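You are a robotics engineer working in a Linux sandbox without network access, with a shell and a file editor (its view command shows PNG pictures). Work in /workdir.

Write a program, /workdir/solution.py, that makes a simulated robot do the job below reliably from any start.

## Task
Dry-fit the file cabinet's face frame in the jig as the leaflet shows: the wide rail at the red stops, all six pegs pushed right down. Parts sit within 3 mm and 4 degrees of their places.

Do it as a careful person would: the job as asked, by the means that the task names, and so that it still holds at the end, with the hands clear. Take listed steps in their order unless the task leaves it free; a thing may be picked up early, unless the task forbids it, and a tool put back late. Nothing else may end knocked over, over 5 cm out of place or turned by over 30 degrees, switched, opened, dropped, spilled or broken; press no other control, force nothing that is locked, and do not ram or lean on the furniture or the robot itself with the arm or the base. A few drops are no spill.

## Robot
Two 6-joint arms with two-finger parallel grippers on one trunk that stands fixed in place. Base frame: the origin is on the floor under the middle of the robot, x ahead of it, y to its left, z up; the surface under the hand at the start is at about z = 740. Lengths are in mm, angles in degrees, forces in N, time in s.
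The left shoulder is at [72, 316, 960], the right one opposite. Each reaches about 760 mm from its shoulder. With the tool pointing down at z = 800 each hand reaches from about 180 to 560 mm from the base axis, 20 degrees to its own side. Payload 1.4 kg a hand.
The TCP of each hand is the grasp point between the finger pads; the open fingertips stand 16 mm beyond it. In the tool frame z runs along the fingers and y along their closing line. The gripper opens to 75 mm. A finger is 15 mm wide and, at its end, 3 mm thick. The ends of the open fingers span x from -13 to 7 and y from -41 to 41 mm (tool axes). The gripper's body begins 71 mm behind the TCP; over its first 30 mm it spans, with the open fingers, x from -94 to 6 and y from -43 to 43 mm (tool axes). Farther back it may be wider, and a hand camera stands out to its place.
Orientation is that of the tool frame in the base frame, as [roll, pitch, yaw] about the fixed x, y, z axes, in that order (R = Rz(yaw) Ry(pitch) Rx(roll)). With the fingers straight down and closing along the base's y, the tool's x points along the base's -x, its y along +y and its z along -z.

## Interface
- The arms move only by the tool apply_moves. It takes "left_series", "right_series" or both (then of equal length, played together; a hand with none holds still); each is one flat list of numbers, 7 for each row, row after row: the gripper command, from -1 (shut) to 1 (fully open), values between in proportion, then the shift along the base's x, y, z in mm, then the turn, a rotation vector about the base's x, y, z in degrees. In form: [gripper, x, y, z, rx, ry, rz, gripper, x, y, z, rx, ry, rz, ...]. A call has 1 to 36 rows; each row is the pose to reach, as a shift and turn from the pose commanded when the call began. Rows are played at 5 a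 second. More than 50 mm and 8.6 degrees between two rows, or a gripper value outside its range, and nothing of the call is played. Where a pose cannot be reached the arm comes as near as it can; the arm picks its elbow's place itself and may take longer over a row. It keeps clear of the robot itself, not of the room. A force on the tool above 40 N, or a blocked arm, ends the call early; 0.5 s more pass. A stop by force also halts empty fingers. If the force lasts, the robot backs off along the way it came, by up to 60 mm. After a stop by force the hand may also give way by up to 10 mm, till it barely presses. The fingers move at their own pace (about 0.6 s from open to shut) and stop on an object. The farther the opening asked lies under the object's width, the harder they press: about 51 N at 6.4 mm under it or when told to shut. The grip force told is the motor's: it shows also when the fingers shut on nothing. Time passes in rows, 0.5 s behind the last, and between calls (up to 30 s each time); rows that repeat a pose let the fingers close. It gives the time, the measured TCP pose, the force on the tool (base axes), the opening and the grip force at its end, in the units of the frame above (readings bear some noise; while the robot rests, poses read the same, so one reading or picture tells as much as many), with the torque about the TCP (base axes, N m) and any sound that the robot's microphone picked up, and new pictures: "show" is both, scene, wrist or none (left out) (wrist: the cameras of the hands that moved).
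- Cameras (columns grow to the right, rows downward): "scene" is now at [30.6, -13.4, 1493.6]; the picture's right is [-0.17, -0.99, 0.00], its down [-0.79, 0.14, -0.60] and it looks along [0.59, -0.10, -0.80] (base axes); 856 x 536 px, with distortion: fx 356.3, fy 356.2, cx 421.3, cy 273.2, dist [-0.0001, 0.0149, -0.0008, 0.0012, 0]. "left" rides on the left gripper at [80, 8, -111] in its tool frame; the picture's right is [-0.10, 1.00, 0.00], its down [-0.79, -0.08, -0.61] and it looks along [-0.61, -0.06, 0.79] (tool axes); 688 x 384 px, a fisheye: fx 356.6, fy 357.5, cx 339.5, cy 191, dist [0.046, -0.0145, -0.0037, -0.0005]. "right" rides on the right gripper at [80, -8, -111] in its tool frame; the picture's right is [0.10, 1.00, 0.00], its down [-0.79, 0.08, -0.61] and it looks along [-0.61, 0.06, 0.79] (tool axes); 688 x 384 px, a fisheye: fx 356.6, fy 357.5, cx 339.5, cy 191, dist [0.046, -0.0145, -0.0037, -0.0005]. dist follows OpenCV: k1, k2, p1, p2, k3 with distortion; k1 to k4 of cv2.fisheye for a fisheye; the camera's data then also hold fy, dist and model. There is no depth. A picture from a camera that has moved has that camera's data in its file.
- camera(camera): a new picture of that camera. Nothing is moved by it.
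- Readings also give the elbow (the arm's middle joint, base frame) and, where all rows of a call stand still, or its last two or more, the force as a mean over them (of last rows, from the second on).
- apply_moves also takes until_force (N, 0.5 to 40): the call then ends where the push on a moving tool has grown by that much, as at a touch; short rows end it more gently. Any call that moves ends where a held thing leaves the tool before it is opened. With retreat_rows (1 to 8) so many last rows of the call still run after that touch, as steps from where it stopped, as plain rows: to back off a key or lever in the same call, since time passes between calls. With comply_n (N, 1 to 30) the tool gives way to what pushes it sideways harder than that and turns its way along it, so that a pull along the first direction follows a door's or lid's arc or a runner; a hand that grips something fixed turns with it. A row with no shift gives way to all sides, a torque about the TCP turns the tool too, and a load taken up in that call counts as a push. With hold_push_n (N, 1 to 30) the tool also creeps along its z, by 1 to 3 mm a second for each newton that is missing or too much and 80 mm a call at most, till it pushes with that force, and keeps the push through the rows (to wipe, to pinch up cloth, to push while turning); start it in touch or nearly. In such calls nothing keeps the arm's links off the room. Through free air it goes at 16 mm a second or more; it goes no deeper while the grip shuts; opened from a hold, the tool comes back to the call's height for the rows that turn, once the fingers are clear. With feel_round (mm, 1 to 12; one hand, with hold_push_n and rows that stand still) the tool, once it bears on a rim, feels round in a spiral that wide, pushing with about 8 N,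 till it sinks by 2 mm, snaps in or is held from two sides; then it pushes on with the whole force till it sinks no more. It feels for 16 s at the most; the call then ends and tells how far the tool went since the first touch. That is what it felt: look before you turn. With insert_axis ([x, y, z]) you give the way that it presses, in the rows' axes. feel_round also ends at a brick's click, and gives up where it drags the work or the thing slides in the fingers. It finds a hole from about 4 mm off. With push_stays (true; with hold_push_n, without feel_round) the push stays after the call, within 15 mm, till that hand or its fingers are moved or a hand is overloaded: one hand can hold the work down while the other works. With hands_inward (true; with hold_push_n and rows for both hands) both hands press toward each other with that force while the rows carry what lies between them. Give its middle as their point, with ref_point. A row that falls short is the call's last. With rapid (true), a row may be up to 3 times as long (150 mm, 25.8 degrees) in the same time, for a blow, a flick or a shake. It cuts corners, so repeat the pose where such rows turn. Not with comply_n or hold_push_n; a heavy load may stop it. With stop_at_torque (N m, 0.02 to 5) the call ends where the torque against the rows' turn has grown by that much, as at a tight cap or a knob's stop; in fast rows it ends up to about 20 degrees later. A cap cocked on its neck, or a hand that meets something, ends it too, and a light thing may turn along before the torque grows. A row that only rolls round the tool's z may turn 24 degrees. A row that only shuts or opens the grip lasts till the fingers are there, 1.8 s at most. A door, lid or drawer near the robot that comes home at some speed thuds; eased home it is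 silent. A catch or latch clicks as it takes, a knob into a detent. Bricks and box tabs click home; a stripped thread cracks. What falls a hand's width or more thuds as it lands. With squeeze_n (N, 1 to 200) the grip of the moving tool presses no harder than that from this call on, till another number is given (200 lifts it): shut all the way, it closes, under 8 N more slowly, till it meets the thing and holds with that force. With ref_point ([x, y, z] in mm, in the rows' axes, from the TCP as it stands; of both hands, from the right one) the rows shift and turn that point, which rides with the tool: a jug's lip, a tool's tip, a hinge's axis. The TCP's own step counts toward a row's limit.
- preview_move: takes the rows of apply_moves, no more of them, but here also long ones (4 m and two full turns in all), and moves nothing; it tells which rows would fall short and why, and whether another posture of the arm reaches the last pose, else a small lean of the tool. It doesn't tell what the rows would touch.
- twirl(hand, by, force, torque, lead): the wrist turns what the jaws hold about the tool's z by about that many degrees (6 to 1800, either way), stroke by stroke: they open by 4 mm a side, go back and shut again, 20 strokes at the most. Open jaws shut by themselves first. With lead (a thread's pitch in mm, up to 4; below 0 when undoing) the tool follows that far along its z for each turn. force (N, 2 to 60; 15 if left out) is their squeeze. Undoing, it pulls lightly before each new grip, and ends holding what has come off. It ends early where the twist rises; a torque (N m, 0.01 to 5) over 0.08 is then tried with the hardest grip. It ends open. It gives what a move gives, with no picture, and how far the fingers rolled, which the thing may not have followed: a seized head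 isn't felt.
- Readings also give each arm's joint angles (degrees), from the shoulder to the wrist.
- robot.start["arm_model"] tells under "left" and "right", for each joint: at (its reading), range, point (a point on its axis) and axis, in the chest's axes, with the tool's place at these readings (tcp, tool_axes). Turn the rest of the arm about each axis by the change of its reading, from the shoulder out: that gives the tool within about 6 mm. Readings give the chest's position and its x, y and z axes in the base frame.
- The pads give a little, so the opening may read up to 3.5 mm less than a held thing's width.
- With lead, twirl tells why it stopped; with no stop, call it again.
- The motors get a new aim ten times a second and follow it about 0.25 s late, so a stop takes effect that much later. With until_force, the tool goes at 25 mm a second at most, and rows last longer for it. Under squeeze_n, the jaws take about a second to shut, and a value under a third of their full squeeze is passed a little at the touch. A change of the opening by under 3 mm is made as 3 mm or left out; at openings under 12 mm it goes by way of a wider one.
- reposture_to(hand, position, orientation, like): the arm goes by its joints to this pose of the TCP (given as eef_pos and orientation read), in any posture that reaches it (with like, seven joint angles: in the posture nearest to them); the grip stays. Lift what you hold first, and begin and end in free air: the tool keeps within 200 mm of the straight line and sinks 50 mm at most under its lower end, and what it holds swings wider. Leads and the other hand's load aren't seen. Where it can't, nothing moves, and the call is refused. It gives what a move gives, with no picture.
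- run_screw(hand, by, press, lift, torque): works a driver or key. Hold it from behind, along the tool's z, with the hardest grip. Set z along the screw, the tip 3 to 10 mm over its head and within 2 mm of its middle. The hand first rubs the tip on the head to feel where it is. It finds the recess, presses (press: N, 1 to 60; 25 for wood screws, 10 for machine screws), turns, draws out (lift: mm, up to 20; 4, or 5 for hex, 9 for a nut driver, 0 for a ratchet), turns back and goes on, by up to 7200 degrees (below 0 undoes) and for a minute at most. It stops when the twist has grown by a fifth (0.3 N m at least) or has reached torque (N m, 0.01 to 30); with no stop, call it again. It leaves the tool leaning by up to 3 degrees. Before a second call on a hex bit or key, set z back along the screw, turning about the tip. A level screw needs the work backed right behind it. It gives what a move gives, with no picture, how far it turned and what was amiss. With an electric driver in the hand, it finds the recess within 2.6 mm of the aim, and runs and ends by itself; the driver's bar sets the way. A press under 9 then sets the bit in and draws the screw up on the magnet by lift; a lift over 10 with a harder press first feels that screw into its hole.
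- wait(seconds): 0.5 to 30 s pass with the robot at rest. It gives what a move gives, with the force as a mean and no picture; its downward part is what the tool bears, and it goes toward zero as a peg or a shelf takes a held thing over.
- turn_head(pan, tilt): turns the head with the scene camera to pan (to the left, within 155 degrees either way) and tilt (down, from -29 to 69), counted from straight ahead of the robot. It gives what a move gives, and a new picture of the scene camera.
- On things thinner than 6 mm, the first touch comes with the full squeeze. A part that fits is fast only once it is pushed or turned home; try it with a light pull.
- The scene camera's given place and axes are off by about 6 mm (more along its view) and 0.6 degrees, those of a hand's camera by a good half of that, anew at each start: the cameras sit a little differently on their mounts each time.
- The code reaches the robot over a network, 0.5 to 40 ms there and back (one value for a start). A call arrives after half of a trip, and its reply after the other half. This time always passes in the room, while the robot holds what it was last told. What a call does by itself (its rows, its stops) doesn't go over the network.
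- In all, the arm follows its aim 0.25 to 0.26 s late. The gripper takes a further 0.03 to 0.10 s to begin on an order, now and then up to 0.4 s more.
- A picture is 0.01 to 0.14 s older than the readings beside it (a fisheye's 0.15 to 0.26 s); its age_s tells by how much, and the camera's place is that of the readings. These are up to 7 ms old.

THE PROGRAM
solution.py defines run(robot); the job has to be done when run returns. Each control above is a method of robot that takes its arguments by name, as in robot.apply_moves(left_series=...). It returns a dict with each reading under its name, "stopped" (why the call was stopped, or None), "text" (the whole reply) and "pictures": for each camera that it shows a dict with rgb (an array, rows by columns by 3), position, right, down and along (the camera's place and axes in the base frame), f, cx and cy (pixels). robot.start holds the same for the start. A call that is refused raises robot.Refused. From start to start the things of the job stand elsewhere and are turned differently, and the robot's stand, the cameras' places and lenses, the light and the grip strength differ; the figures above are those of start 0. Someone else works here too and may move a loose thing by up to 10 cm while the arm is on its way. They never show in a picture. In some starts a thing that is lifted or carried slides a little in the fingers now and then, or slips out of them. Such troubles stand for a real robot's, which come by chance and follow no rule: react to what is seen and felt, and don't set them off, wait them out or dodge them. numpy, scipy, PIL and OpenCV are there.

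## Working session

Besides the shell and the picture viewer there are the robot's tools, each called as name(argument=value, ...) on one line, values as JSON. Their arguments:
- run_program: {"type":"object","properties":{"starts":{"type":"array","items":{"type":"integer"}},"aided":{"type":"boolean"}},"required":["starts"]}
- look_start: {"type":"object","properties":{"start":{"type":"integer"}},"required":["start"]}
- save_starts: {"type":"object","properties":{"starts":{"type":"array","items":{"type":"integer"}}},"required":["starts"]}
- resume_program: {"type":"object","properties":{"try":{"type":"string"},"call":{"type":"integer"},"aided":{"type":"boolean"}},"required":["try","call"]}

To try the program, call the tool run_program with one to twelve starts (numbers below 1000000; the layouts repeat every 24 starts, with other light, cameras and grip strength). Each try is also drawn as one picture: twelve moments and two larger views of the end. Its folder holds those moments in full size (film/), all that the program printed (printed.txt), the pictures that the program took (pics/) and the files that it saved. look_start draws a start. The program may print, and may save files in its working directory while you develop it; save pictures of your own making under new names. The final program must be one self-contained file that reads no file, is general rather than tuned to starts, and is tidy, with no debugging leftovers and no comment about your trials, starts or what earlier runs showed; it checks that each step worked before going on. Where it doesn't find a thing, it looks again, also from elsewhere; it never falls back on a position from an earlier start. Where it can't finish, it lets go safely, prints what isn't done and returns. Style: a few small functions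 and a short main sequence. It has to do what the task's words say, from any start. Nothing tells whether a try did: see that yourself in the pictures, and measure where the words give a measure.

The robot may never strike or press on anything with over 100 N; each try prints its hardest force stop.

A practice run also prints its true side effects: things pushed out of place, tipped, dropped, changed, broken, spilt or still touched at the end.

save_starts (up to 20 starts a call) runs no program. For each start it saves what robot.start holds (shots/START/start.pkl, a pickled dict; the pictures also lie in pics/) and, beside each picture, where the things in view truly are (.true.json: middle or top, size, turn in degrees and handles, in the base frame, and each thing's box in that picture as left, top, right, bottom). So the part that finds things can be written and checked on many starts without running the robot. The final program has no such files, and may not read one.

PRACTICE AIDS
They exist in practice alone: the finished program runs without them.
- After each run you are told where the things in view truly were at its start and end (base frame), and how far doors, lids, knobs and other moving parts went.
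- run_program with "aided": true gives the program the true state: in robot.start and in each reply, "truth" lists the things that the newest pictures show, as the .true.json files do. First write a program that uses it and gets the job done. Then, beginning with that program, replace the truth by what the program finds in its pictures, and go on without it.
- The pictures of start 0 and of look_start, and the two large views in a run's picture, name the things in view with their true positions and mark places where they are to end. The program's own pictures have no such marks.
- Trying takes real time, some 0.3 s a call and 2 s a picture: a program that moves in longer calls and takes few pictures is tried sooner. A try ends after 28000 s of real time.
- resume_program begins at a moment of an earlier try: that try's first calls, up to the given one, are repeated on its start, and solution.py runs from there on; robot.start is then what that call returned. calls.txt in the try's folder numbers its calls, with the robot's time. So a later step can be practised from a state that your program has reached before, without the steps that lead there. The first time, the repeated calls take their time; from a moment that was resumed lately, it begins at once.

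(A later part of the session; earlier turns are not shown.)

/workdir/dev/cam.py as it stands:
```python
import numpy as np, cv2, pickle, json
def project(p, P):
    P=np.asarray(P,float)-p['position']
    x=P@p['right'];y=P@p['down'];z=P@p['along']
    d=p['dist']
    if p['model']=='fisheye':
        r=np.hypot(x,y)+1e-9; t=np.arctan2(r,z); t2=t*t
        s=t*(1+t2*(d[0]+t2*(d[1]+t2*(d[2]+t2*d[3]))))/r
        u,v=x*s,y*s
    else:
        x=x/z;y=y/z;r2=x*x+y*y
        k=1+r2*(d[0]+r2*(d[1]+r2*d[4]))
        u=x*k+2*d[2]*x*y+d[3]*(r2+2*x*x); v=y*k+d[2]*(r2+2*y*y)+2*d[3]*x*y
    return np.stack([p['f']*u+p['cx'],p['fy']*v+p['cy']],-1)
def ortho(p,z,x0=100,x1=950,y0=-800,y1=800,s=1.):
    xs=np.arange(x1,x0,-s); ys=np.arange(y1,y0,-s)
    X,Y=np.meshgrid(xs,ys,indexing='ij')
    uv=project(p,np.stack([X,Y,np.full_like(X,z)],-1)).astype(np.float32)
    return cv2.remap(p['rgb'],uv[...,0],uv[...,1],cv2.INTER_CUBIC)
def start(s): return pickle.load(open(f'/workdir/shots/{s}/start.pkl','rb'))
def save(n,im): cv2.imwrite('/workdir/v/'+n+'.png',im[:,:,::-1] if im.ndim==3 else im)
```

View /workdir/v/leaf.png

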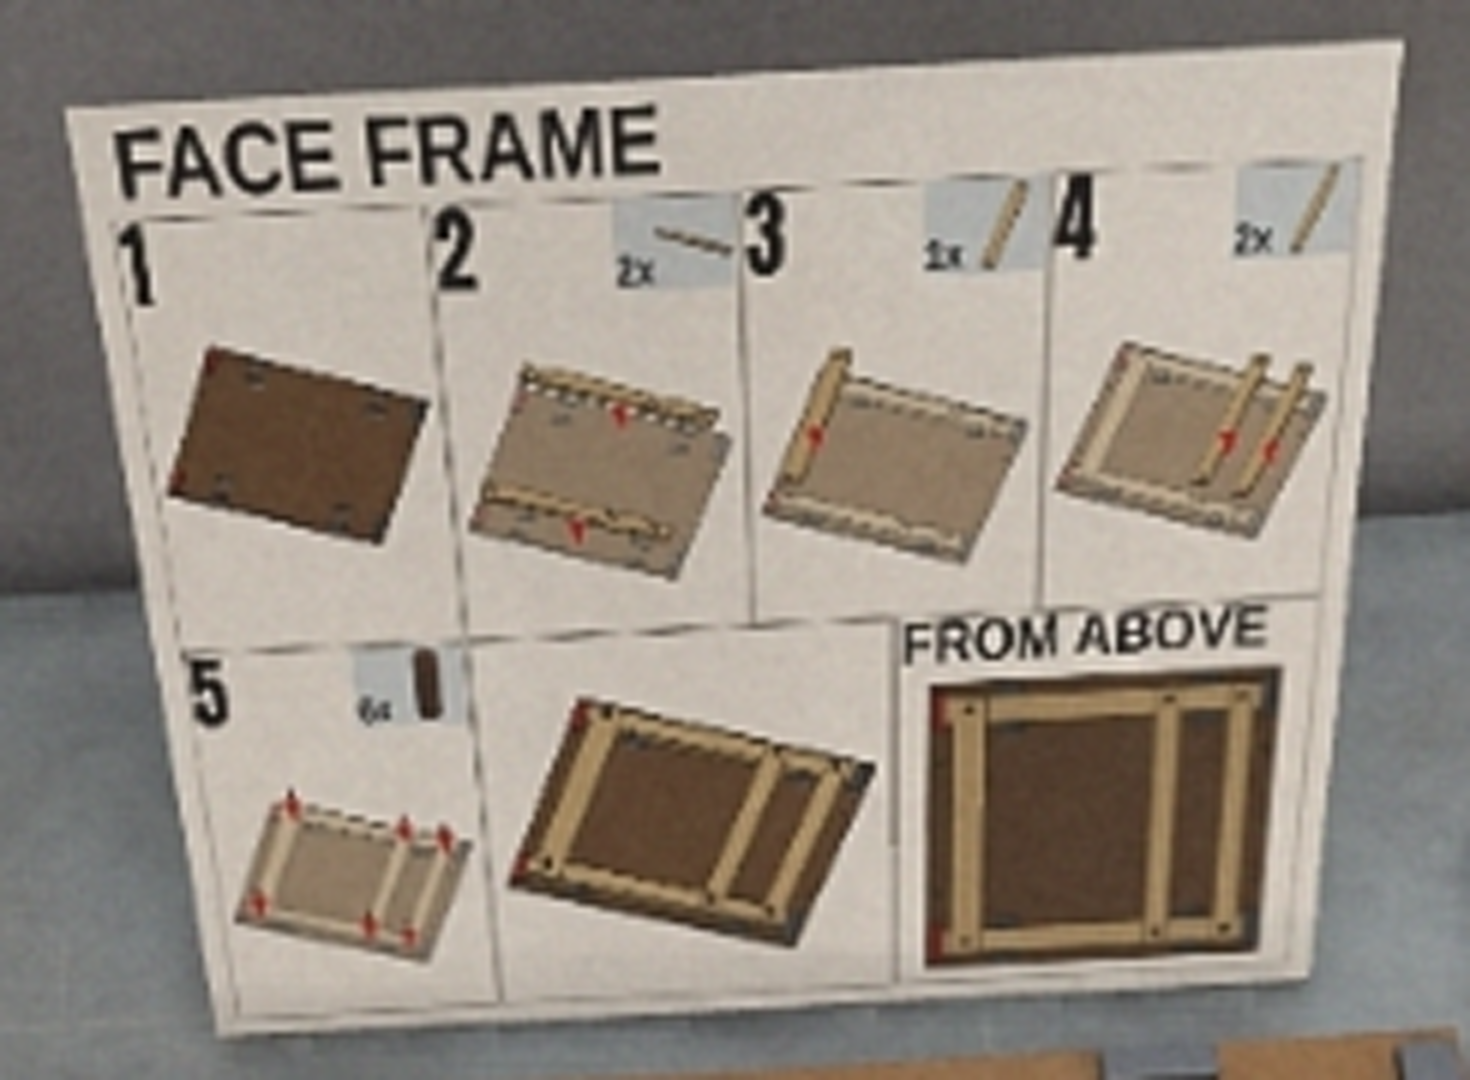

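View /workdir/v/o2.png

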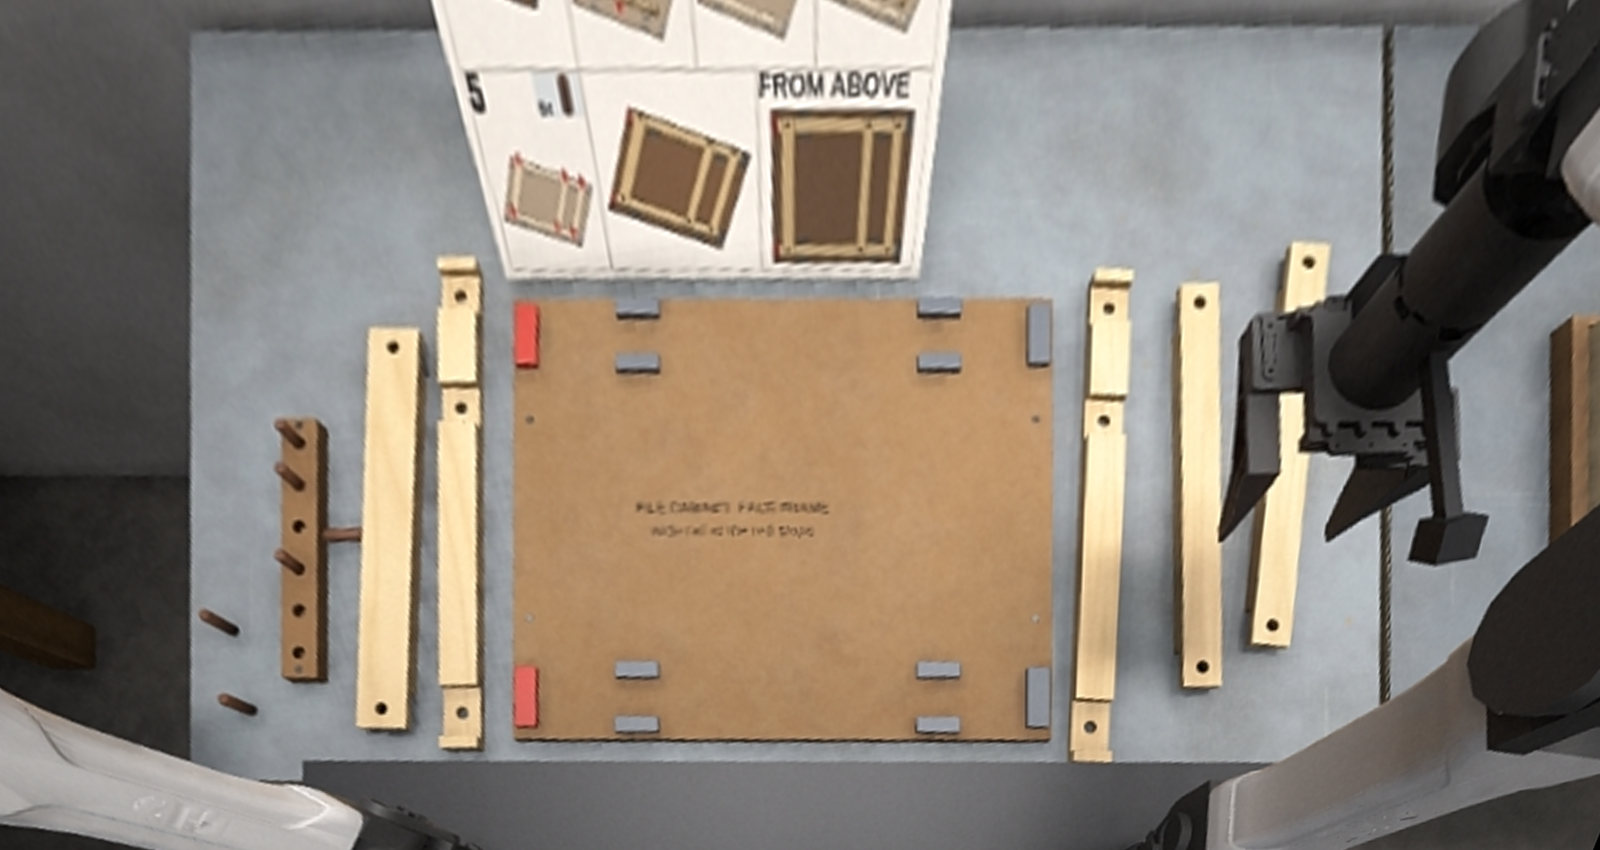

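```bash
cd /workdir/dev; cat > kin.py <<'E'
import numpy as np
from scipy.spatial.transform import Rotation as Rot
def Rz(a): c,s=np.cos(a),np.sin(a); return np.array([[c,-s,0],[s,c,0],[0,0,1.]])
def Ry(a): c,s=np.cos(a),np.sin(a); return np.array([[c,0,s],[0,1,0],[-s,0,c]])
def Rx(a): c,s=np.cos(a),np.sin(a); return np.array([[1,0,0],[0,c,-s],[0,s,c]])
def poe(m,q):
    R=np.eye(3);t=np.zeros(3);pts=[];axs=[]
    for i in range(7):
        a=np.array(m['axis'][i]);p=np.array(m['point'][i])
        pts.append(R@p+t);axs.append(R@a)
        if not a.any(): continue
        Q=Rot.from_rotvec(a/np.linalg.norm(a)*np.radians(q[i]-m['at'][i])).as_matrix()
        t=t+R@(p-Q@p);R=R@Q
    return R@np.array(m['tcp'])+t,R@np.array(m['tool_axes']).T,np.array(pts),np.array(axs)
E
python3 -c "
from cam import *;from kin import *
np.set_printoptions(precision=3,suppress=True,linewidth=150)
for s in (0,1,7):
  d=start(s)
  for h in ('left','right'):
    p,R,pts,axs=poe(d['arm_model'][h],[0,0,0,90,90,90,0])
    print(h,p,R.ravel());
    if s==0:print(np.c_[pts,axs])
    c=d['pictures'][h];Rt=Rot.from_euler('xyz',d[h+'_orientation'],degrees=True).as_matrix()
    print(Rt.T@(c['position']-d[h+'_eef_pos']),Rt.T@c['right'],Rt.T@c['along'])
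for s in range(0,24,3):
  d=start(s)
  for c,p in d['pictures'].items(): print(s,c,p['f'],p['fy'],p['cx'],p['cy'],p['dist'],p['rgb'].shape)
"
cat > /workdir/solution.py <<'E'
import os,sys,time,pickle
import numpy as np
from scipy.spatial.transform import Rotation as Rot
def run(robot):
    print(os.getcwd(), sys.version, os.listdir('.'), os.path.exists('/workdir/dev/kin.py'), os.cpu_count())
    print([a for a in dir(robot) if not a.startswith('_')])
    t=time.time()
    r=robot.apply_moves(left_series=[1,0,0,0,0,0,0]*2,show='none'); print(r['text'], time.time()-t, r.keys())
    r=robot.apply_moves(left_series=sum([[1,0,-30*i,0,0,0,0] for i in range(1,11)],[]),show='wrist'); print(r['text'], time.time()-t)
    r=robot.preview_move(left_series=[1,200,-200,-150,0,0,0, 1,400,-200,-150,0,0,0]); print(r, time.time()-t)
    r=robot.preview_move(left_series=[1,-50,-200,-150,0,0,0]); print(r, time.time()-t)
    r=robot.turn_head(pan=0,tilt=60); print(r['text'], time.time()-t)
    r=robot.camera(camera='left'); print(r['text'], time.time()-t, r.keys())
    print(r.get('truth'))
    r=robot.wait(seconds=1); print(r['text'], time.time()-t)
    pickle.dump(1,open('x.pkl','wb'))
E
```

```text
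left [281.028 300.007  83.731] [-1. -0. -0. -0.  1.  0.  0.  0. -1.]
[[ 60.    300.    -40.9     0.      0.     -1.   ]
 [ 79.99  299.922   0.     -0.      1.      0.   ]
 [ 79.99  299.922   0.      0.      0.      0.   ]
 [ 80.025 299.959 264.009  -0.      1.      0.   ]
 [325.013 300.026 324.052  -0.      1.      0.   ]
 [364.544 299.994 250.026   1.      0.     -0.   ]
 [325.007 300.012 214.747   0.     -0.      1.   ]]
[  80.259    8.174 -110.868] [-0.098  0.995 -0.001] [-0.608 -0.059  0.791]
right [ 280.922 -300.003   83.669] [-1.  0. -0.  0.  1. -0.  0. -0. -1.]
[[  60.    -300.     -40.9      0.       0.       1.   ]
 [  80.049 -299.97     0.      -0.       1.       0.   ]
 [  80.049 -299.97     0.       0.       0.       0.   ]
 [  80.011 -299.929  264.046   -0.       1.      -0.   ]
 [ 324.938 -299.967  323.981   -0.       1.       0.   ]
 [ 364.513 -300.006  249.922   -1.      -0.       0.   ]
 [ 325.025 -300.009  214.671   -0.      -0.      -1.   ]]
[  79.764   -7.263 -110.98 ] [0.096 0.995 0.   ] [-0.609  0.059  0.791]
left [280.928 299.994  83.732] [-1. -0. -0. -0.  1.  0.  0.  0. -1.]
[  80.46     8.388 -110.896] [-0.097  0.995 -0.   ] [-0.608 -0.059  0.792]
right [ 281.008 -299.98    83.731] [-1.  0. -0.  0.  1.  0.  0.  0. -1.]
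[  80.46    -7.276 -110.923] [ 0.097  0.995 -0.   ] [-0.608  0.059  0.791]
left [280.922 299.949  83.651] [-1.  0. -0.  0.  1. -0.  0. -0. -1.]
[  80.771    8.046 -111.181] [-0.097  0.995  0.   ] [-0.61 -0.06  0.79]
right [ 280.935 -299.97    83.684] [-1. -0. -0. -0.  1. -0.  0. -0. -1.]
[  81.447   -7.959 -110.912] [ 0.099  0.995 -0.   ] [-0.609  0.061  0.791]
0 scene 356.3 356.2 421.3 273.2 [-0.     0.015 -0.001  0.001  0.   ] (536, 856, 3)
0 right 356.6 357.5 339.5 191.0 [ 0.046 -0.015 -0.004 -0.001] (384, 688, 3)
0 left 356.6 357.5 339.5 191.0 [ 0.046 -0.015 -0.004 -0.001] (384, 688, 3)
3 scene 403.9 403.8 421.3 273.2 [-0.     0.015 -0.001  0.001  0.   ] (536, 856, 3)
3 right 356.6 357.5 339.5 191.0 [ 0.046 -0.015 -0.004 -0.001] (384, 688, 3)
3 left 356.6 357.5 339.5 191.0 [ 0.046 -0.015 -0.004 -0.001] (384, 688, 3)
6 scene 326.6 326.5 421.3 273.2 [-0.     0.015 -0.001  0.001  0.   ] (536, 856, 3)
6 right 356.6 357.5 339.5 191.0 [ 0.046 -0.015 -0.004 -0.001] (384, 688, 3)
6 left 356.6 357.5 339.5 191.0 [ 0.046 -0.015 -0.004 -0.001] (384, 688, 3)
9 scene 405.0 405.0 421.3 273.2 [-0.     0.015 -0.001  0.001  0.   ] (536, 856, 3)
9 right 356.6 357.5 339.5 191.0 [ 0.046 -0.015 -0.004 -0.001] (384, 688, 3)
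9 left 356.6 357.5 339.5 191.0 [ 0.046 -0.015 -0.004 -0.001] (384, 688, 3)
12 scene 336.1 336.0 421.3 273.2 [-0.     0.015 -0.001  0.001  0.   ] (536, 856, 3)
12 right 356.6 357.5 339.5 191.0 [ 0.046 -0.015 -0.004 -0.001] (384, 688, 3)
12 left 356.6 357.5 339.5 191.0 [ 0.046 -0.015 -0.004 -0.001] (384, 688, 3)
15 scene 343.8 343.7 421.3 273.2 [-0.     0.015 -0.001  0.001  0.   ] (536, 856, 3)
15 right 356.6 357.5 339.5 191.0 [ 0.046 -0.015 -0.004 -0.001] (384, 688, 3)
15 left 356.6 357.5 339.5 191.0 [ 0.046 -0.015 -0.004 -0.001] (384, 688, 3)
18 scene 341.8 341.7 421.3 273.2 [-0.     0.015 -0.001  0.001  0.   ] (536, 856, 3)
18 right 356.6 357.5 339.5 191.0 [ 0.046 -0.015 -0.004 -0.001] (384, 688, 3)
18 left 356.6 357.5 339.5 191.0 [ 0.046 -0.015 -0.004 -0.001] (384, 688, 3)
21 scene 417.4 417.3 421.3 273.2 [-0.     0.015 -0.001  0.001  0.   ] (536, 856, 3)
21 right 356.6 357.5 339.5 191.0 [ 0.046 -0.015 -0.004 -0.001] (384, 688, 3)
21 left 356.6 357.5 339.5 191.0 [ 0.046 -0.015 -0.004 -0.001] (384, 688, 3)
```

run_program(starts=[0], aided=true)

```text
start 0: the program ran to its end; ended at 6 s after 7 calls; force stops 0; side effects: none; picture: runs/004_start0/film.png
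truly, at the start (base frame, mm): maple stile middle [537.0, 233.0, 750.0], turned -177.0 degrees; maple stile middle [533.0, -415.0, 750.0], turned -2.0 degrees; wide maple rail middle [478.0, 313.0, 749.0], turned -91.0 degrees; narrow maple rail middle [465.0, -501.0, 749.0], turned -90.0 degrees; narrow maple rail middle [482.0, -604.0, 749.0], turned -78.0 degrees; walnut peg middle [365.0, 429.0, 760.0], turned 2.0 degrees; walnut peg middle [387.0, 405.0, 766.0], turned -90.0 degrees; walnut peg middle [429.0, 405.0, 766.0], turned -90.0 degrees; walnut peg middle [500.0, 370.0, 760.0], turned 24.0 degrees; walnut peg middle [513.0, 405.0, 766.0], turned -90.0 degrees; walnut peg middle [555.0, 405.0, 766.0], turned -90.0 degrees
truly, at the end (base frame, mm): maple stile middle [537.0, 233.0, 750.0], turned -177.0 degrees; maple stile middle [533.0, -415.0, 750.0], turned -2.0 degrees; wide maple rail middle [478.0, 313.0, 749.0], turned -91.0 degrees; narrow maple rail middle [465.0, -501.0, 749.0], turned -90.0 degrees; narrow maple rail middle [482.0, -604.0, 749.0], turned -78.0 degrees; walnut peg middle [365.0, 429.0, 760.0], turned 2.0 degrees; walnut peg middle [387.0, 405.0, 766.0], turned -90.0 degrees; walnut peg middle [429.0, 405.0, 766.0], turned -90.0 degrees; walnut peg middle [500.0, 370.0, 760.0], turned 24.0 degrees; walnut peg middle [513.0, 405.0, 766.0], turned -90.0 degrees; walnut peg middle [555.0, 405.0, 766.0], turned -90.0 degrees
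, tilt: [0.0, 59.9] 3.4432003498077393
taken 4.259918451309204 dict_keys(['stopped', 'text', 'taken', 'truth', 'pictures'])
[{'name': 'maple stile', 'centre': [537.0, 233.0, 750.0], 'size': [490.0, 38.0, 19.0], 'yaw': -177.0, 'tilt': 0, 'foot_top_z': [740.0, 759.0]}, {'name': 'maple stile', 'centre': [533.0, -415.0, 750.0], 'size': [490.0, 38.0, 19.0], 'yaw': -2.0, 'tilt': 0, 'foot_top_z': [740.0, 759.0]}, {'name': 'wide maple rail', 'centre': [478.0, 313.0, 749.0], 'size': [50.0, 400.0, 19.0], 'yaw': -91.0, 'tilt': 0, 'foot_top_z': [740.0, 759.0]}, {'name': 'narrow maple rail', 'centre': [465.0, -501.0, 749.0], 'size': [38.0, 400.0, 19.0], 'yaw': -90.0, 'tilt': 0, 'foot_top_z': [740.0, 759.0]}, {'name': 'narrow maple rail', 'centre': [482.0, -604.0, 749.0], 'size': [38.0, 400.0, 19.0], 'yaw': -78.0, 'tilt': 0, 'foot_top_z': [740.0, 759.0]}, {'name': 'walnut peg', 'centre': [365.0, 429.0, 760.0], 'size': [12.0, 12.0, 40.0], 'yaw': 2.0, 'tilt': 0, 'foot_top_z': [740.0, 780.0]}, {'name': 'walnut peg', 'centre': [387.0, 405.0, 766.0], 'size': [12.0, 12.0, 40.0], 'yaw': -90.0, 'tilt': 0, 'foot_top_z': [746.0, 786.0]}, {'name': 'walnut peg', 'centre': [429.0, 405.0, 766.0], 'size': [12.0, 12.0, 40.0], 'yaw': -90.0, 'tilt': 0, 'foot_top_z': [746.0, 786.0]}, {'name': 'walnut peg', 'centre': [500.0, 370.0, 760.0], 'size': [12.0, 12.0, 40.0], 'yaw': 24.0, 'tilt': 0, 'foot_top_z': [740.0, 780.0]}, {'name': 'walnut peg', 'centre': [513.0, 405.0, 766.0], 'size': [12.0, 12.0, 40.0], 'yaw': -90.0, 'tilt': 0, 'foot_top_z': [746.0, 786.0]}, {'name': 'walnut peg', 'centre': [555.0, 405.0, 766.0], 'size': [12.0, 12.0, 40.0], 'yaw': -90.0, 'tilt': 0, 'foot_top_z': [746.0, 786.0]}]
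time_s: 6.3
left_eef_pos: [251.1, 296.5, 959.3]
left_orientation: [-179.7, 0.2, -179.9]
left_ft_force: [0.8, 0.8, 0.8]
left_mean force: [1.06, 0.62, -0.04]
left_moment: [-0.11, -0.05, -0.04]
left_gripper_width: 75.0
left_grip_force: 0.2
left_joint angles: [0.7, -8.0, 0.0, 116.7, 71.1, 89.7, 0.7]
left_elbow: [43.0, 300.0, 1221.0]
right_eef_pos: [299.6, -400.0, 999.3]
right_orientation: [-178.7, -0.5, 179.9]
right_ft_force: [-0.6, 0.1, 0.5]
right_mean force: [-0.15, -0.04, 0.09]
right_moment: [-0.04, 0.02, 0.03]
right_gripper_width: 75.0
right_grip_force: 0.0
right_joint angles: [-18.7, 6.4, 0.0, 93.5, 80.1, 91.3, -18.6]
right_elbow: [107.0, -316.1, 1221.9]
chest position: [0.1, -0.1, 959.9]
chest axes: [[1.0, 0.0, 0.0], [0.0, 1.0, 0.0], [0.0, 0.0, 1.0]]
head pan, tilt: [0.0, 59.9] 4.830159902572632
```

```bash
cd /workdir; ls -R runs/004_start0; cat runs/004_start0/calls.txt; grep -v -E '^(right_|chest|left_mo|left_grip|\[\{)' runs/004_start0/printed.txt | cut -c1-1500 | head -50
```

```text
runs/004_start0:
calls.txt
film
film.png
pics
printed.txt
solution.py
x.pkl

runs/004_start0/film:
00_0s.png
01_0s.png
02_0s.png
03_5s.png
04_5s.png
05_5s.png
06_5s.png
07_5s.png
08_5s.png
09_6s.png
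10_6s.png
11_6s.png

runs/004_start0/pics:
000_left.json
000_left.png
000_right.json
000_right.png
000_scene.json
000_scene.png
002_left.json
002_left.png
005_scene.json
005_scene.png
006_left.json
006_left.png
1 1.0 s apply_moves
2 3.5 s apply_moves
3 3.5 s preview_move
4 3.6 s preview_move
5 4.7 s turn_head
6 4.8 s camera
7 6.3 s wait
/workdir/runs/004_start0 3.13.15 (main, Aug  5 2026, 12:25:43) [GCC 15.3.0] ['.link', 'solution.py', 'printed.txt', 'pics'] True 2
['Refused', 'start']
time_s: 1.0
left_eef_pos: [250.6, 597.5, 961.5]
left_orientation: [179.3, -0.2, -179.7]
left_ft_force: [-0.5, -0.5, -0.8]
left_mean force: [-0.03, 0.34, 0.36]
left_joint angles: [-51.5, 23.4, 0.0, 80.5, 75.6, 90.6, -51.2]
left_elbow: [138.1, 397.9, 1202.1]
left joints allow a turn about the tool's z of: [60.0, -180.0]
head pan, tilt: [-9.9, 52.9] 0.3525991439819336 dict_keys(['stopped', 'text', 'time_s', 'left_eef_pos', 'left_orientation', 'left_ft_force', 'left_mean force', 'left_moment', 'left_gripper_width', 'left_grip_force', 'left_joint angles', 'left_elbow', 'right_eef_pos', 'right_orientation', 'right_ft_force', 'right_mean force', 'right_moment', 'right_gripper_width', 'right_grip_force', 'right_joint angles', 'right_elbow', "left joints allow a turn about the tool's z of", 'chest position', 'chest axes', 'head pan, tilt', 'truth', 'pictures'])
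time_s: 3.5
left_eef_pos: [250.8, 296.4, 959.4]
left_orientation: [-179.7, 0.1, -179.9]
left_ft_force: [-1.3, 1.3, -1.7]
left_joint angles: [0.7, -8.0, 0.0, 116.7, 71.2, 89.7, 0.8]
left_elbow: [43.0, 300.0, 1221.0]
left joints allow a turn about the tool's z of: [130.0, -120.0]
head pan, tilt: [-9.9, 52.9] 2.069260358810425
{'stopped': None, 'text': 'left hand would fall short: row 2 (row 2: joint 4 at its end (1 is at the shoulder); short by 150.0 mm and 0.0 degrees; no clear posture reaches the last pose from here)', 'left hand would fall short': 'row 2 (row 2: joint 4 at its end (1 is at the shoulder); short by 150.0 mm and 0.0 degrees; no clear posture reaches the last pose from here)', 'truth': [{'name': 'maple stile', 'centre': [537.0, 233.0, 750.0], 'size': [490.0, 38.0, 19.0], 'yaw': -177.0, 'tilt': 0, 'foot_top_z': [740.0, 759.0]}, {'name': 'maple stile', 'centre': [533.0, -415.0, 750.0], 'size': [490.0, 38.0, 19.0], 'yaw': -2.0, 'tilt': 0, 'foot_top_z': [740.0, 759.0]}, {'name': 'wide maple rail', 'centre': [478.0, 313.0, 749.0], 'size': [50.0, 400.0, 19.0], 'yaw': -91.0, 'tilt': 0, 'foot_top_z': [740.0, 759.0]}, {'name': 'narrow maple rail', 'centre': [465.0, -501.0, 749.0], 'size': [38.0, 400.0, 19.0], 'yaw': -90.0, 'tilt': 0, 'foot_top_z': [740.0, 759.0]}, {'name': 'narrow maple rail', 'centre': [482.0, -604.0, 749.0], 'size': [38.0, 400.0, 19.0], 'yaw': -78.0, 'tilt': 0, 'foot_top_z': [740.0, 759.0]}, {'name': 'walnut peg', 'centre': [365.0, 429.0, 760.0], 'size': [12.0, 12.0, 40.0], 'yaw': 2.0, 'tilt': 0, 'foot_top_z': [740.0, 780.0]}, {'name': 'walnut peg', 'centre': [387.0, 405.0, 766.0], 'size': [12.0, 12.0, 40.0], 'yaw': -90.0, 'tilt': 0, 'foot_top_z': [746.0, 786.0]}, {'name': 'walnut peg', 'centre': [429.0, 405.0, 766.0], 'size': [12.0, 12.0, 40.0],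 'yaw': -90.0, 'tilt': 0, 
{'stopped': None, 'text': 'every row is in reach', 'every row is in reach': '', 'truth': [{'name': 'maple stile', 'centre': [537.0, 233.0, 750.0], 'size': [490.0, 38.0, 19.0], 'yaw': -177.0, 'tilt': 0, 'foot_top_z': [740.0, 759.0]}, {'name': 'maple stile', 'centre': [533.0, -415.0, 750.0], 'size': [490.0, 38.0, 19.0], 'yaw': -2.0, 'tilt': 0, 'foot_top_z': [740.0, 759.0]}, {'name': 'wide maple rail', 'centre': [478.0, 313.0, 749.0], 'size': [50.0, 400.0, 19.0], 'yaw': -91.0, 'tilt': 0, 'foot_top_z': [740.0, 759.0]}, {'name': 'narrow maple rail', 'centre': [465.0, -501.0, 749.0], 'size': [38.0, 400.0, 19.0], 'yaw': -90.0, 'tilt': 0, 'foot_top_z': [740.0, 759.0]}, {'name': 'narrow maple rail', 'centre': [482.0, -604.0, 749.0], 'size': [38.0, 400.0, 19.0], 'yaw': -78.0, 'tilt': 0, 'foot_top_z': [740.0, 759.0]}, {'name': 'walnut peg', 'centre': [365.0, 429.0, 760.0], 'size': [12.0, 12.0, 40.0], 'yaw': 2.0, 'tilt': 0, 'foot_top_z': [740.0, 780.0]}, {'name': 'walnut peg', 'centre': [387.0, 405.0, 766.0], 'size': [12.0, 12.0, 40.0], 'yaw': -90.0, 'tilt': 0, 'foot_top_z': [746.0, 786.0]}, {'name': 'walnut peg', 'centre': [429.0, 405.0, 766.0], 'size': [12.0, 12.0, 40.0], 'yaw': -90.0, 'tilt': 0, 'foot_top_z': [746.0, 786.0]}, {'name': 'walnut peg', 'centre': [500.0, 370.0, 760.0], 'size': [12.0, 12.0, 40.0], 'yaw': 24.0, 'tilt': 0, 'foot_top_z': [740.0, 780.0]}, {'name': 'walnut peg', 'centre': [513.0, 405.0, 766.0], 'size': [12.0, 12.0, 40.0], 'yaw': -90.0, 'tilt': 0, 'foot_top_z': [
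time_s: 4.7
left_eef_pos: [251.1, 296.5, 959.3]
left_orientation: [-179.7, 0.2, -179.9]
left_ft_force: [1.7, 0.6, -0.4]
left_joint angles: [0.7, -8.0, 0.0, 116.7, 71.1, 89.7, 0.7]
left_elbow: [43.0, 300.0, 1221.0]
head pan, tilt: [0.0, 59.9] 3.4432003498077393
taken 4.259918451309204 dict_keys(['stopped', 'text', 'taken', 'truth', 'pictures'])
time_s: 6.3
left_eef_pos: [251.1, 296.5, 959.3]
left_orientation: [-179.7, 0.2, -179.9]
left_ft_force: [0.8, 0.8, 0.8]
left_mean force: [1.06, 0.62, -0.04]
left_joint angles: [0.7, -8.0, 0.0, 116.7, 71.1, 89.7, 0.7]
left_elbow: [43.0, 300.0, 1221.0]
head pan, tilt: [0.0, 59.9] 4.830159902572632
```

```bash
cd /workdir/dev; cat >> kin.py <<'E'
SIDE={'left':1,'right':-1}
def fk(hand,q):
    s=SIDE[hand]; q1,q2,q3,q4,q5,q6=np.radians(q)
    A=Rz(-s*q1); p=np.array([60,300.*s,960])+A@[20,0,0]
    A=A@Ry(q2); p=p+A@[0,0,264]
    A=A@Ry(q3); p=p+A@[-60,0,245]
    A=A@Ry(q4); p=p+A@[0,0,74.05]
    A=A@Rx(-s*(q5-np.pi/2))@Rz(-s*q6)
    return p+A@[44,0,166.3],A
def ik(hand,p,R):
    """joint angles and stretch (mm shoulder to wrist)"""
    s=SIDE[hand]
    w=p-R@[44,0,166.3]-[60,300.*s,960]
    az=np.arctan2(w[1],w[0]); L=Rz(-az)@R
    pitch=np.arctan2(L[0,2],L[2,2])%(2*np.pi)
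    M=Ry(-pitch)@L
    q5=np.pi/2+s*np.arcsin(np.clip(M[1,2],-1,1))
    q6=s*np.arctan2(M[0,1],M[0,0])
    r=np.hypot(w[0],w[1])-20-74.05*np.sin(pitch); z=w[2]-74.05*np.cos(pitch)
    d=np.hypot(r,z); f=np.hypot(245,60)
    bend=np.arccos(np.clip((d*d-264**2-f*f)/(2*264*f),-1,1))
    q2=np.arctan2(r,z)-np.arctan2(f*np.sin(bend),264+f*np.cos(bend))
    q3=bend+np.arctan2(60,245)
    return np.degrees([-s*az,q2,q3,pitch-q2-q3,q5,q6]),d
def tool(yaw=0,tilt=0,roll=0):
    """yaw: heading of the view; tilt: fingers swing toward the heading; roll about the heading"""
    return Rz(np.radians(yaw))@Rx(np.radians(roll))@Ry(np.radians(180-tilt))
E
cat > exp.py <<'E'
import numpy as np,pickle,time
from kin import *
class Dev:
    def __init__(s,robot):
        s.r=robot; s.last=robot.start; s.log=[]; s.shots=[]
        s.cmd={h:s.pose(h) for h in SIDE}; s.grip={h:1. for h in SIDE}
    def pose(s,h): return np.array(s.last[h+'_eef_pos']),Rot.from_euler('xyz',s.last[h+'_orientation'],degrees=True).as_matrix()
    def rec(s,r):
        s.last={**s.last,**r}; s.log.append({k:v for k,v in r.items() if k not in('pictures','text')}); return r
    def go(s,h,p=None,R=None,g=None,step=40,turn=8,hold=0,**kw):
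        p0,R0=s.cmd[h]; p=p0 if p is None else np.array(p,float); R=R0 if R is None else R
        if g is not None: s.grip[h]=g
        w=Rot.from_matrix(R@R0.T).as_rotvec(degrees=True)
        n=int(max(1,np.ceil(np.linalg.norm(p-p0)/step),np.ceil(np.linalg.norm(w)/turn)))
        rows=[[s.grip[h],*((p-p0)*k/n),*(w*k/n)] for k in list(range(1,n+1))+[n]*hold]
        kw.setdefault('show','none')
        r=s.rec(s.r.apply_moves(**{h+'_series':[float(x) for x in np.ravel(rows)]},**kw))
        s.cmd[h]=(p,R)
        s.log[-1]['cmd']=(h,p,R)
        if r['stopped']: print('STOP',r['stopped'])
        return r
    def err(s,h):
        p,R=s.pose(h); return np.r_[p-s.cmd[h][0],Rot.from_matrix(R@s.cmd[h][1].T).as_rotvec(degrees=True)]
    def shot(s,c,tag=''):
        r=s.r.camera(camera=c); p=r['pictures'][c]
        s.shots.append(dict(cam=c,tag=tag,pic=p,read={k:v for k,v in s.last.items() if k not in('pictures','text','arm_model')},truth=r.get('truth'))); return p
    def dump(s): pickle.dump(dict(shots=s.shots,log=s.log),open('log.pkl','wb'))
E
python3 -c "
from cam import *;from kin import *
np.set_printoptions(precision=2,suppress=True,linewidth=150)
for s in (0,1):
  d=start(s)
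  for h in SIDE:
    for q in ([10,20,70,40,60,30],[-30,50,60,20,120,-80]):
      p,R,_,_=poe(d['arm_model'][h],q[:2]+[0]+q[2:]);p2,R2=fk(h,q)
      print(p+[0,0,960]-p2,np.abs(R-R2).max(),ik(h,p2,R2))
"
cat > /workdir/solution.py <<'E'
import sys; sys.path.insert(0,'/workdir/dev')
from exp import *
np.set_printoptions(precision=2,suppress=True,linewidth=150)
def run(robot):
    D=Dev(robot)
    def view(h,p,*a):
        R=tool(*a); q,d=ik(h,np.array(p,float),R)
        D.go(h,p,R,hold=1); D.shot(h,str(p)); print(len(D.shots)-1,h,p,a,q,round(d),'err',D.err(h),np.array(D.last[h+'_ft_force']))
    D.go('right',[250,-560,1000],tool(-30))
    view('left',[350,250,950],0)
    view('left',[350,150,900],0)
    view('left',[330,120,810],0)
    view('left',[330,60,800],-30)
    view('left',[330,60,800],-90)
    view('left',[380,170,800],-90,20)
    view('left',[400,220,800],0)
    view('left',[400,260,810],60,20)
    view('left',[330,330,810],60,25)
    view('left',[400,405,815],0)
    view('left',[560,220,810],-10,25)
    view('left',[650,200,810],-10,35)
    view('left',[620,80,810],-20,35)
    view('left',[420,0,900],-40,10)
    D.shot('scene')
    D.go('left',g=-1,hold=3); D.shot('left')
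    D.go('left',[350,250,950],tool(0),g=1)
    view('right',[350,-300,950],0)
    view('right',[350,-300,810],0)
    view('right',[330,-240,800],40)
    view('right',[330,-420,800],-70,25)
    view('right',[600,-300,810],0,30)
    D.shot('scene')
    D.dump()
E
```

```text
[0.03 0.03 0.06] 0.00022582769931431268 (array([10., 20., 70., 40., 60., 30.]), np.float64(455.3396402325479))
[-0.02  0.01  0.04] 0.0001260870199615849 (array([-30.,  50.,  60.,  20., 120., -80.]), np.float64(474.80173208602673))
[-0.08  0.    0.03] 0.0001285540578753186 (array([10., 20., 70., 40., 60., 30.]), np.float64(455.3396402325479))
[-0.08 -0.03  0.11] 9.619765526419632e-05 (array([-30.,  50.,  60.,  20., 120., -80.]), np.float64(474.80173208602673))
[-0.09  0.03  0.04] 8.560861776432671e-05 (array([10., 20., 70., 40., 60., 30.]), np.float64(455.3396402325479))
[-0.03  0.01  0.07] 9.376207825567695e-05 (array([-30.,  50.,  60.,  20., 120., -80.]), np.float64(474.80173208602673))
[-0.09 -0.03  0.09] 5.760286586378727e-05 (array([10., 20., 70., 40., 60., 30.]), np.float64(455.3396402325479))
[-0.03  0.04  0.07] 6.326700916098327e-05 (array([-30.,  50.,  60.,  20., 120., -80.]), np.float64(474.80173208602673))
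```

run_program(starts=[0])

```text
start 0: the program ran to its end; ended at 45 s after 44 calls; force stops 0; side effects: none; picture: runs/005_start0/film.png
truly, at the start (base frame, mm): maple stile middle [537.0, 233.0, 750.0], turned -177.0 degrees; maple stile middle [533.0, -415.0, 750.0], turned -2.0 degrees; wide maple rail middle [478.0, 313.0, 749.0], turned -91.0 degrees; narrow maple rail middle [465.0, -501.0, 749.0], turned -90.0 degrees; narrow maple rail middle [482.0, -604.0, 749.0], turned -78.0 degrees; walnut peg middle [365.0, 429.0, 760.0], turned 2.0 degrees; walnut peg middle [387.0, 405.0, 766.0], turned -90.0 degrees; walnut peg middle [429.0, 405.0, 766.0], turned -90.0 degrees; walnut peg middle [500.0, 370.0, 760.0], turned 24.0 degrees; walnut peg middle [513.0, 405.0, 766.0], turned -90.0 degrees; walnut peg middle [555.0, 405.0, 766.0], turned -90.0 degrees
truly, at the end (base frame, mm): maple stile middle [537.0, 233.0, 750.0], turned -177.0 degrees; maple stile middle [533.0, -415.0, 750.0], turned -2.0 degrees; wide maple rail middle [478.0, 313.0, 749.0], turned -91.0 degrees; narrow maple rail middle [465.0, -501.0, 749.0], turned -90.0 degrees; narrow maple rail middle [482.0, -604.0, 749.0], turned -78.0 degrees; walnut peg middle [365.0, 429.0, 760.0], turned 2.0 degrees; walnut peg middle [387.0, 405.0, 766.0], turned -90.0 degrees; walnut peg middle [429.0, 405.0, 766.0], turned -90.0 degrees; walnut peg middle [500.0, 370.0, 760.0], turned 24.0 degrees; face frame leaflet middle [840.0, -144.0, 873.0], turned -96.0 degrees
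0] (0,) [ 8.51 14.64 94.82 70.53 90.    8.51] 392 err [-5.1 -0.1 -1.4 -0.5  0.1 -0.4] [-2.5  0.3 -0.5]
1 left [350, 150, 900] (0,) [24.18 22.71 95.55 61.73 90.   24.18] 390 err [-4.8 -3.9  2.3 -0.7  0.3 -0.3] [ 4.5 -1.2  0.9]
2 left [330, 120, 810] (0,) [ 29.82  29.81 107.31  42.88  90.    29.82] 354 err [-2.  -2.6  1.2 -0.8  0.2 -0.2] [-0.7  1.1  1.6]
3 left [330, 60, 800] (-30,) [40.38 38.83 94.72 46.45 90.   10.38] 393 err [ 1.9  -2.6   0.8  -0.68 -0.18  0.3 ] [-2.2  2.1 -0.1]
4 left [330, 60, 800] (-90,) [ 46.45  36.46  98.84  44.69  90.   -43.55] 380 err [-1.8  1.9 -2.9  0.4  0.3  0.5] [ 0.9 -1.5 -1. ]
5 left [380, 170, 800] (-90, 20) [ 19.68  24.97 116.56  31.48  71.21 -69.16] 322 err [ 0.9   2.9  -2.5   0.5   0.19  0.33] [ 1.6  0.2 -0.3]
6 left [400, 220, 800] (0,) [11.77 36.53 98.72 44.75 90.   11.77] 381 err [ 0.4 -0.6  0.2 -0.3 -0.4 -0.4] [-1.3  0.6 -0.1]
7 left [400, 260, 810] (60, 20) [  9.14  22.96 116.82  32.83 108.64  67.93] 321 err [-1.5  -0.8  -1.5  -0.38  0.55 -0.3 ] [ 1.  -0.1  0. ]
8 left [330, 330, 810] (60, 25) [ -0.83   6.95 139.41  20.2  111.28  56.64] 236 err [-0.5  -1.5  -2.2  -0.17  0.1  -0.1 ] [ 2.6  1.8 -4.3]
9 left [400, 405, 815] (0,) [-15.29  36.02  95.68  48.3   90.   -15.29] 390 err [ 0.6  1.7  1.1  0.6 -0.5  0.2] [-1.3 -1.4 -0.3]
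10 left [560, 220, 810] (-10, 25) [ 9.03 46.42 79.61 28.98 89.59 -0.88] 433 err [-2.4  -1.1   2.   -0.32  0.26 -0.17] [ 6.3 -1.1 -2.1]
11 left [650, 200, 810] (-10, 35) [ 9.58 60.91 55.73 28.36 89.76 -0.35] 482 err [ 2.   -0.9   2.4  -0.12 -0.18 -0.16] [ 1.3 -0.2  0.7]
12 left [620, 80, 810] (-20, 35) [21.61 61.97 53.67 29.37 90.92  1.32] 485 err [ 2.5  -5.1   3.9  -0.21 -0.56 -0.4 ] [-13.8   5.2   0. ]
13 left [420, 0, 900] (-40, 10) [39.81 48.64 52.87 68.49 89.97 -0.19] 486 err [ 1.1  -2.1  -3.6   0.31 -0.39 -0.21] [10.  -7.9  0.6]
16 right [350, -300, 950] (0,) [ 0.   13.83 95.85 70.32 90.   -0.  ] 389 err [-1.2 -3.2  2.7  0.2  0.3 -0.1] [-2.4  0.2 -0.5]
17 right [350, -300, 810] (0,) [  0.    24.79 115.26  39.94  90.    -0.  ] 327 err [ 2.1 -0.5  3.4  0.2 -0.2 -0.2] [-0.2 -0.6 -0.3]
18 right [330, -240, 800] (40,) [ 16.21  23.06 120.83  36.11  90.   -23.79] 307 err [-1.5   0.2  -1.5  -0.01  0.64 -0.3 ] [ 0.9 -0.6 -0.6]
19 right [330, -420, 800] (-70, 25) [-19.4   12.09 136.49  14.92 109.06  47.81] 248 err [-2.9   1.1  -0.3   0.25  0.48  0.33] [ 0.7  1.1 -1.5]
20 right [600, -300, 810] (0, 30) [ 0.   49.97 74.6  25.42 90.   -0.  ] 445 err [ 1.1  -1.4   3.1  -0.09 -0.6  -0.35] [-3.5  0.5  0.2]
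```

```bash
cd /workdir/dev; cat > sheet.py <<'E'
import sys,pickle,cv2,numpy as np
from cam import *
def sheet(run,idx,cols=2,scale=1.,name='s'):
    S=pickle.load(open(f'/workdir/runs/{run}/log.pkl','rb'))['shots']
    ims=[]
    for i in idx:
        im=cv2.resize(S[i]['pic']['rgb'],(int(688*scale),int(384*scale)),interpolation=cv2.INTER_CUBIC)
        cv2.putText(im,str(i),(5,25),0,.8,(0,255,0),2); ims.append(im)
    while len(ims)%cols: ims.append(ims[0]*0)
    save(name,np.vstack([np.hstack(ims[i:i+cols]) for i in range(0,len(ims),cols)]))
if __name__=='__main__': sheet(sys.argv[1],eval(sys.argv[2]),int(sys.argv[3]),float(sys.argv[4]),sys.argv[5] if len(sys.argv)>5 else 's')
E
python3 sheet.py 005_start0 'range(0,8)' 2 1.2 s;python3 sheet.py 005_start0 '[8,9,10,11,12,15,18,19]' 2 1.2 s2
```

```text
(no output)
```

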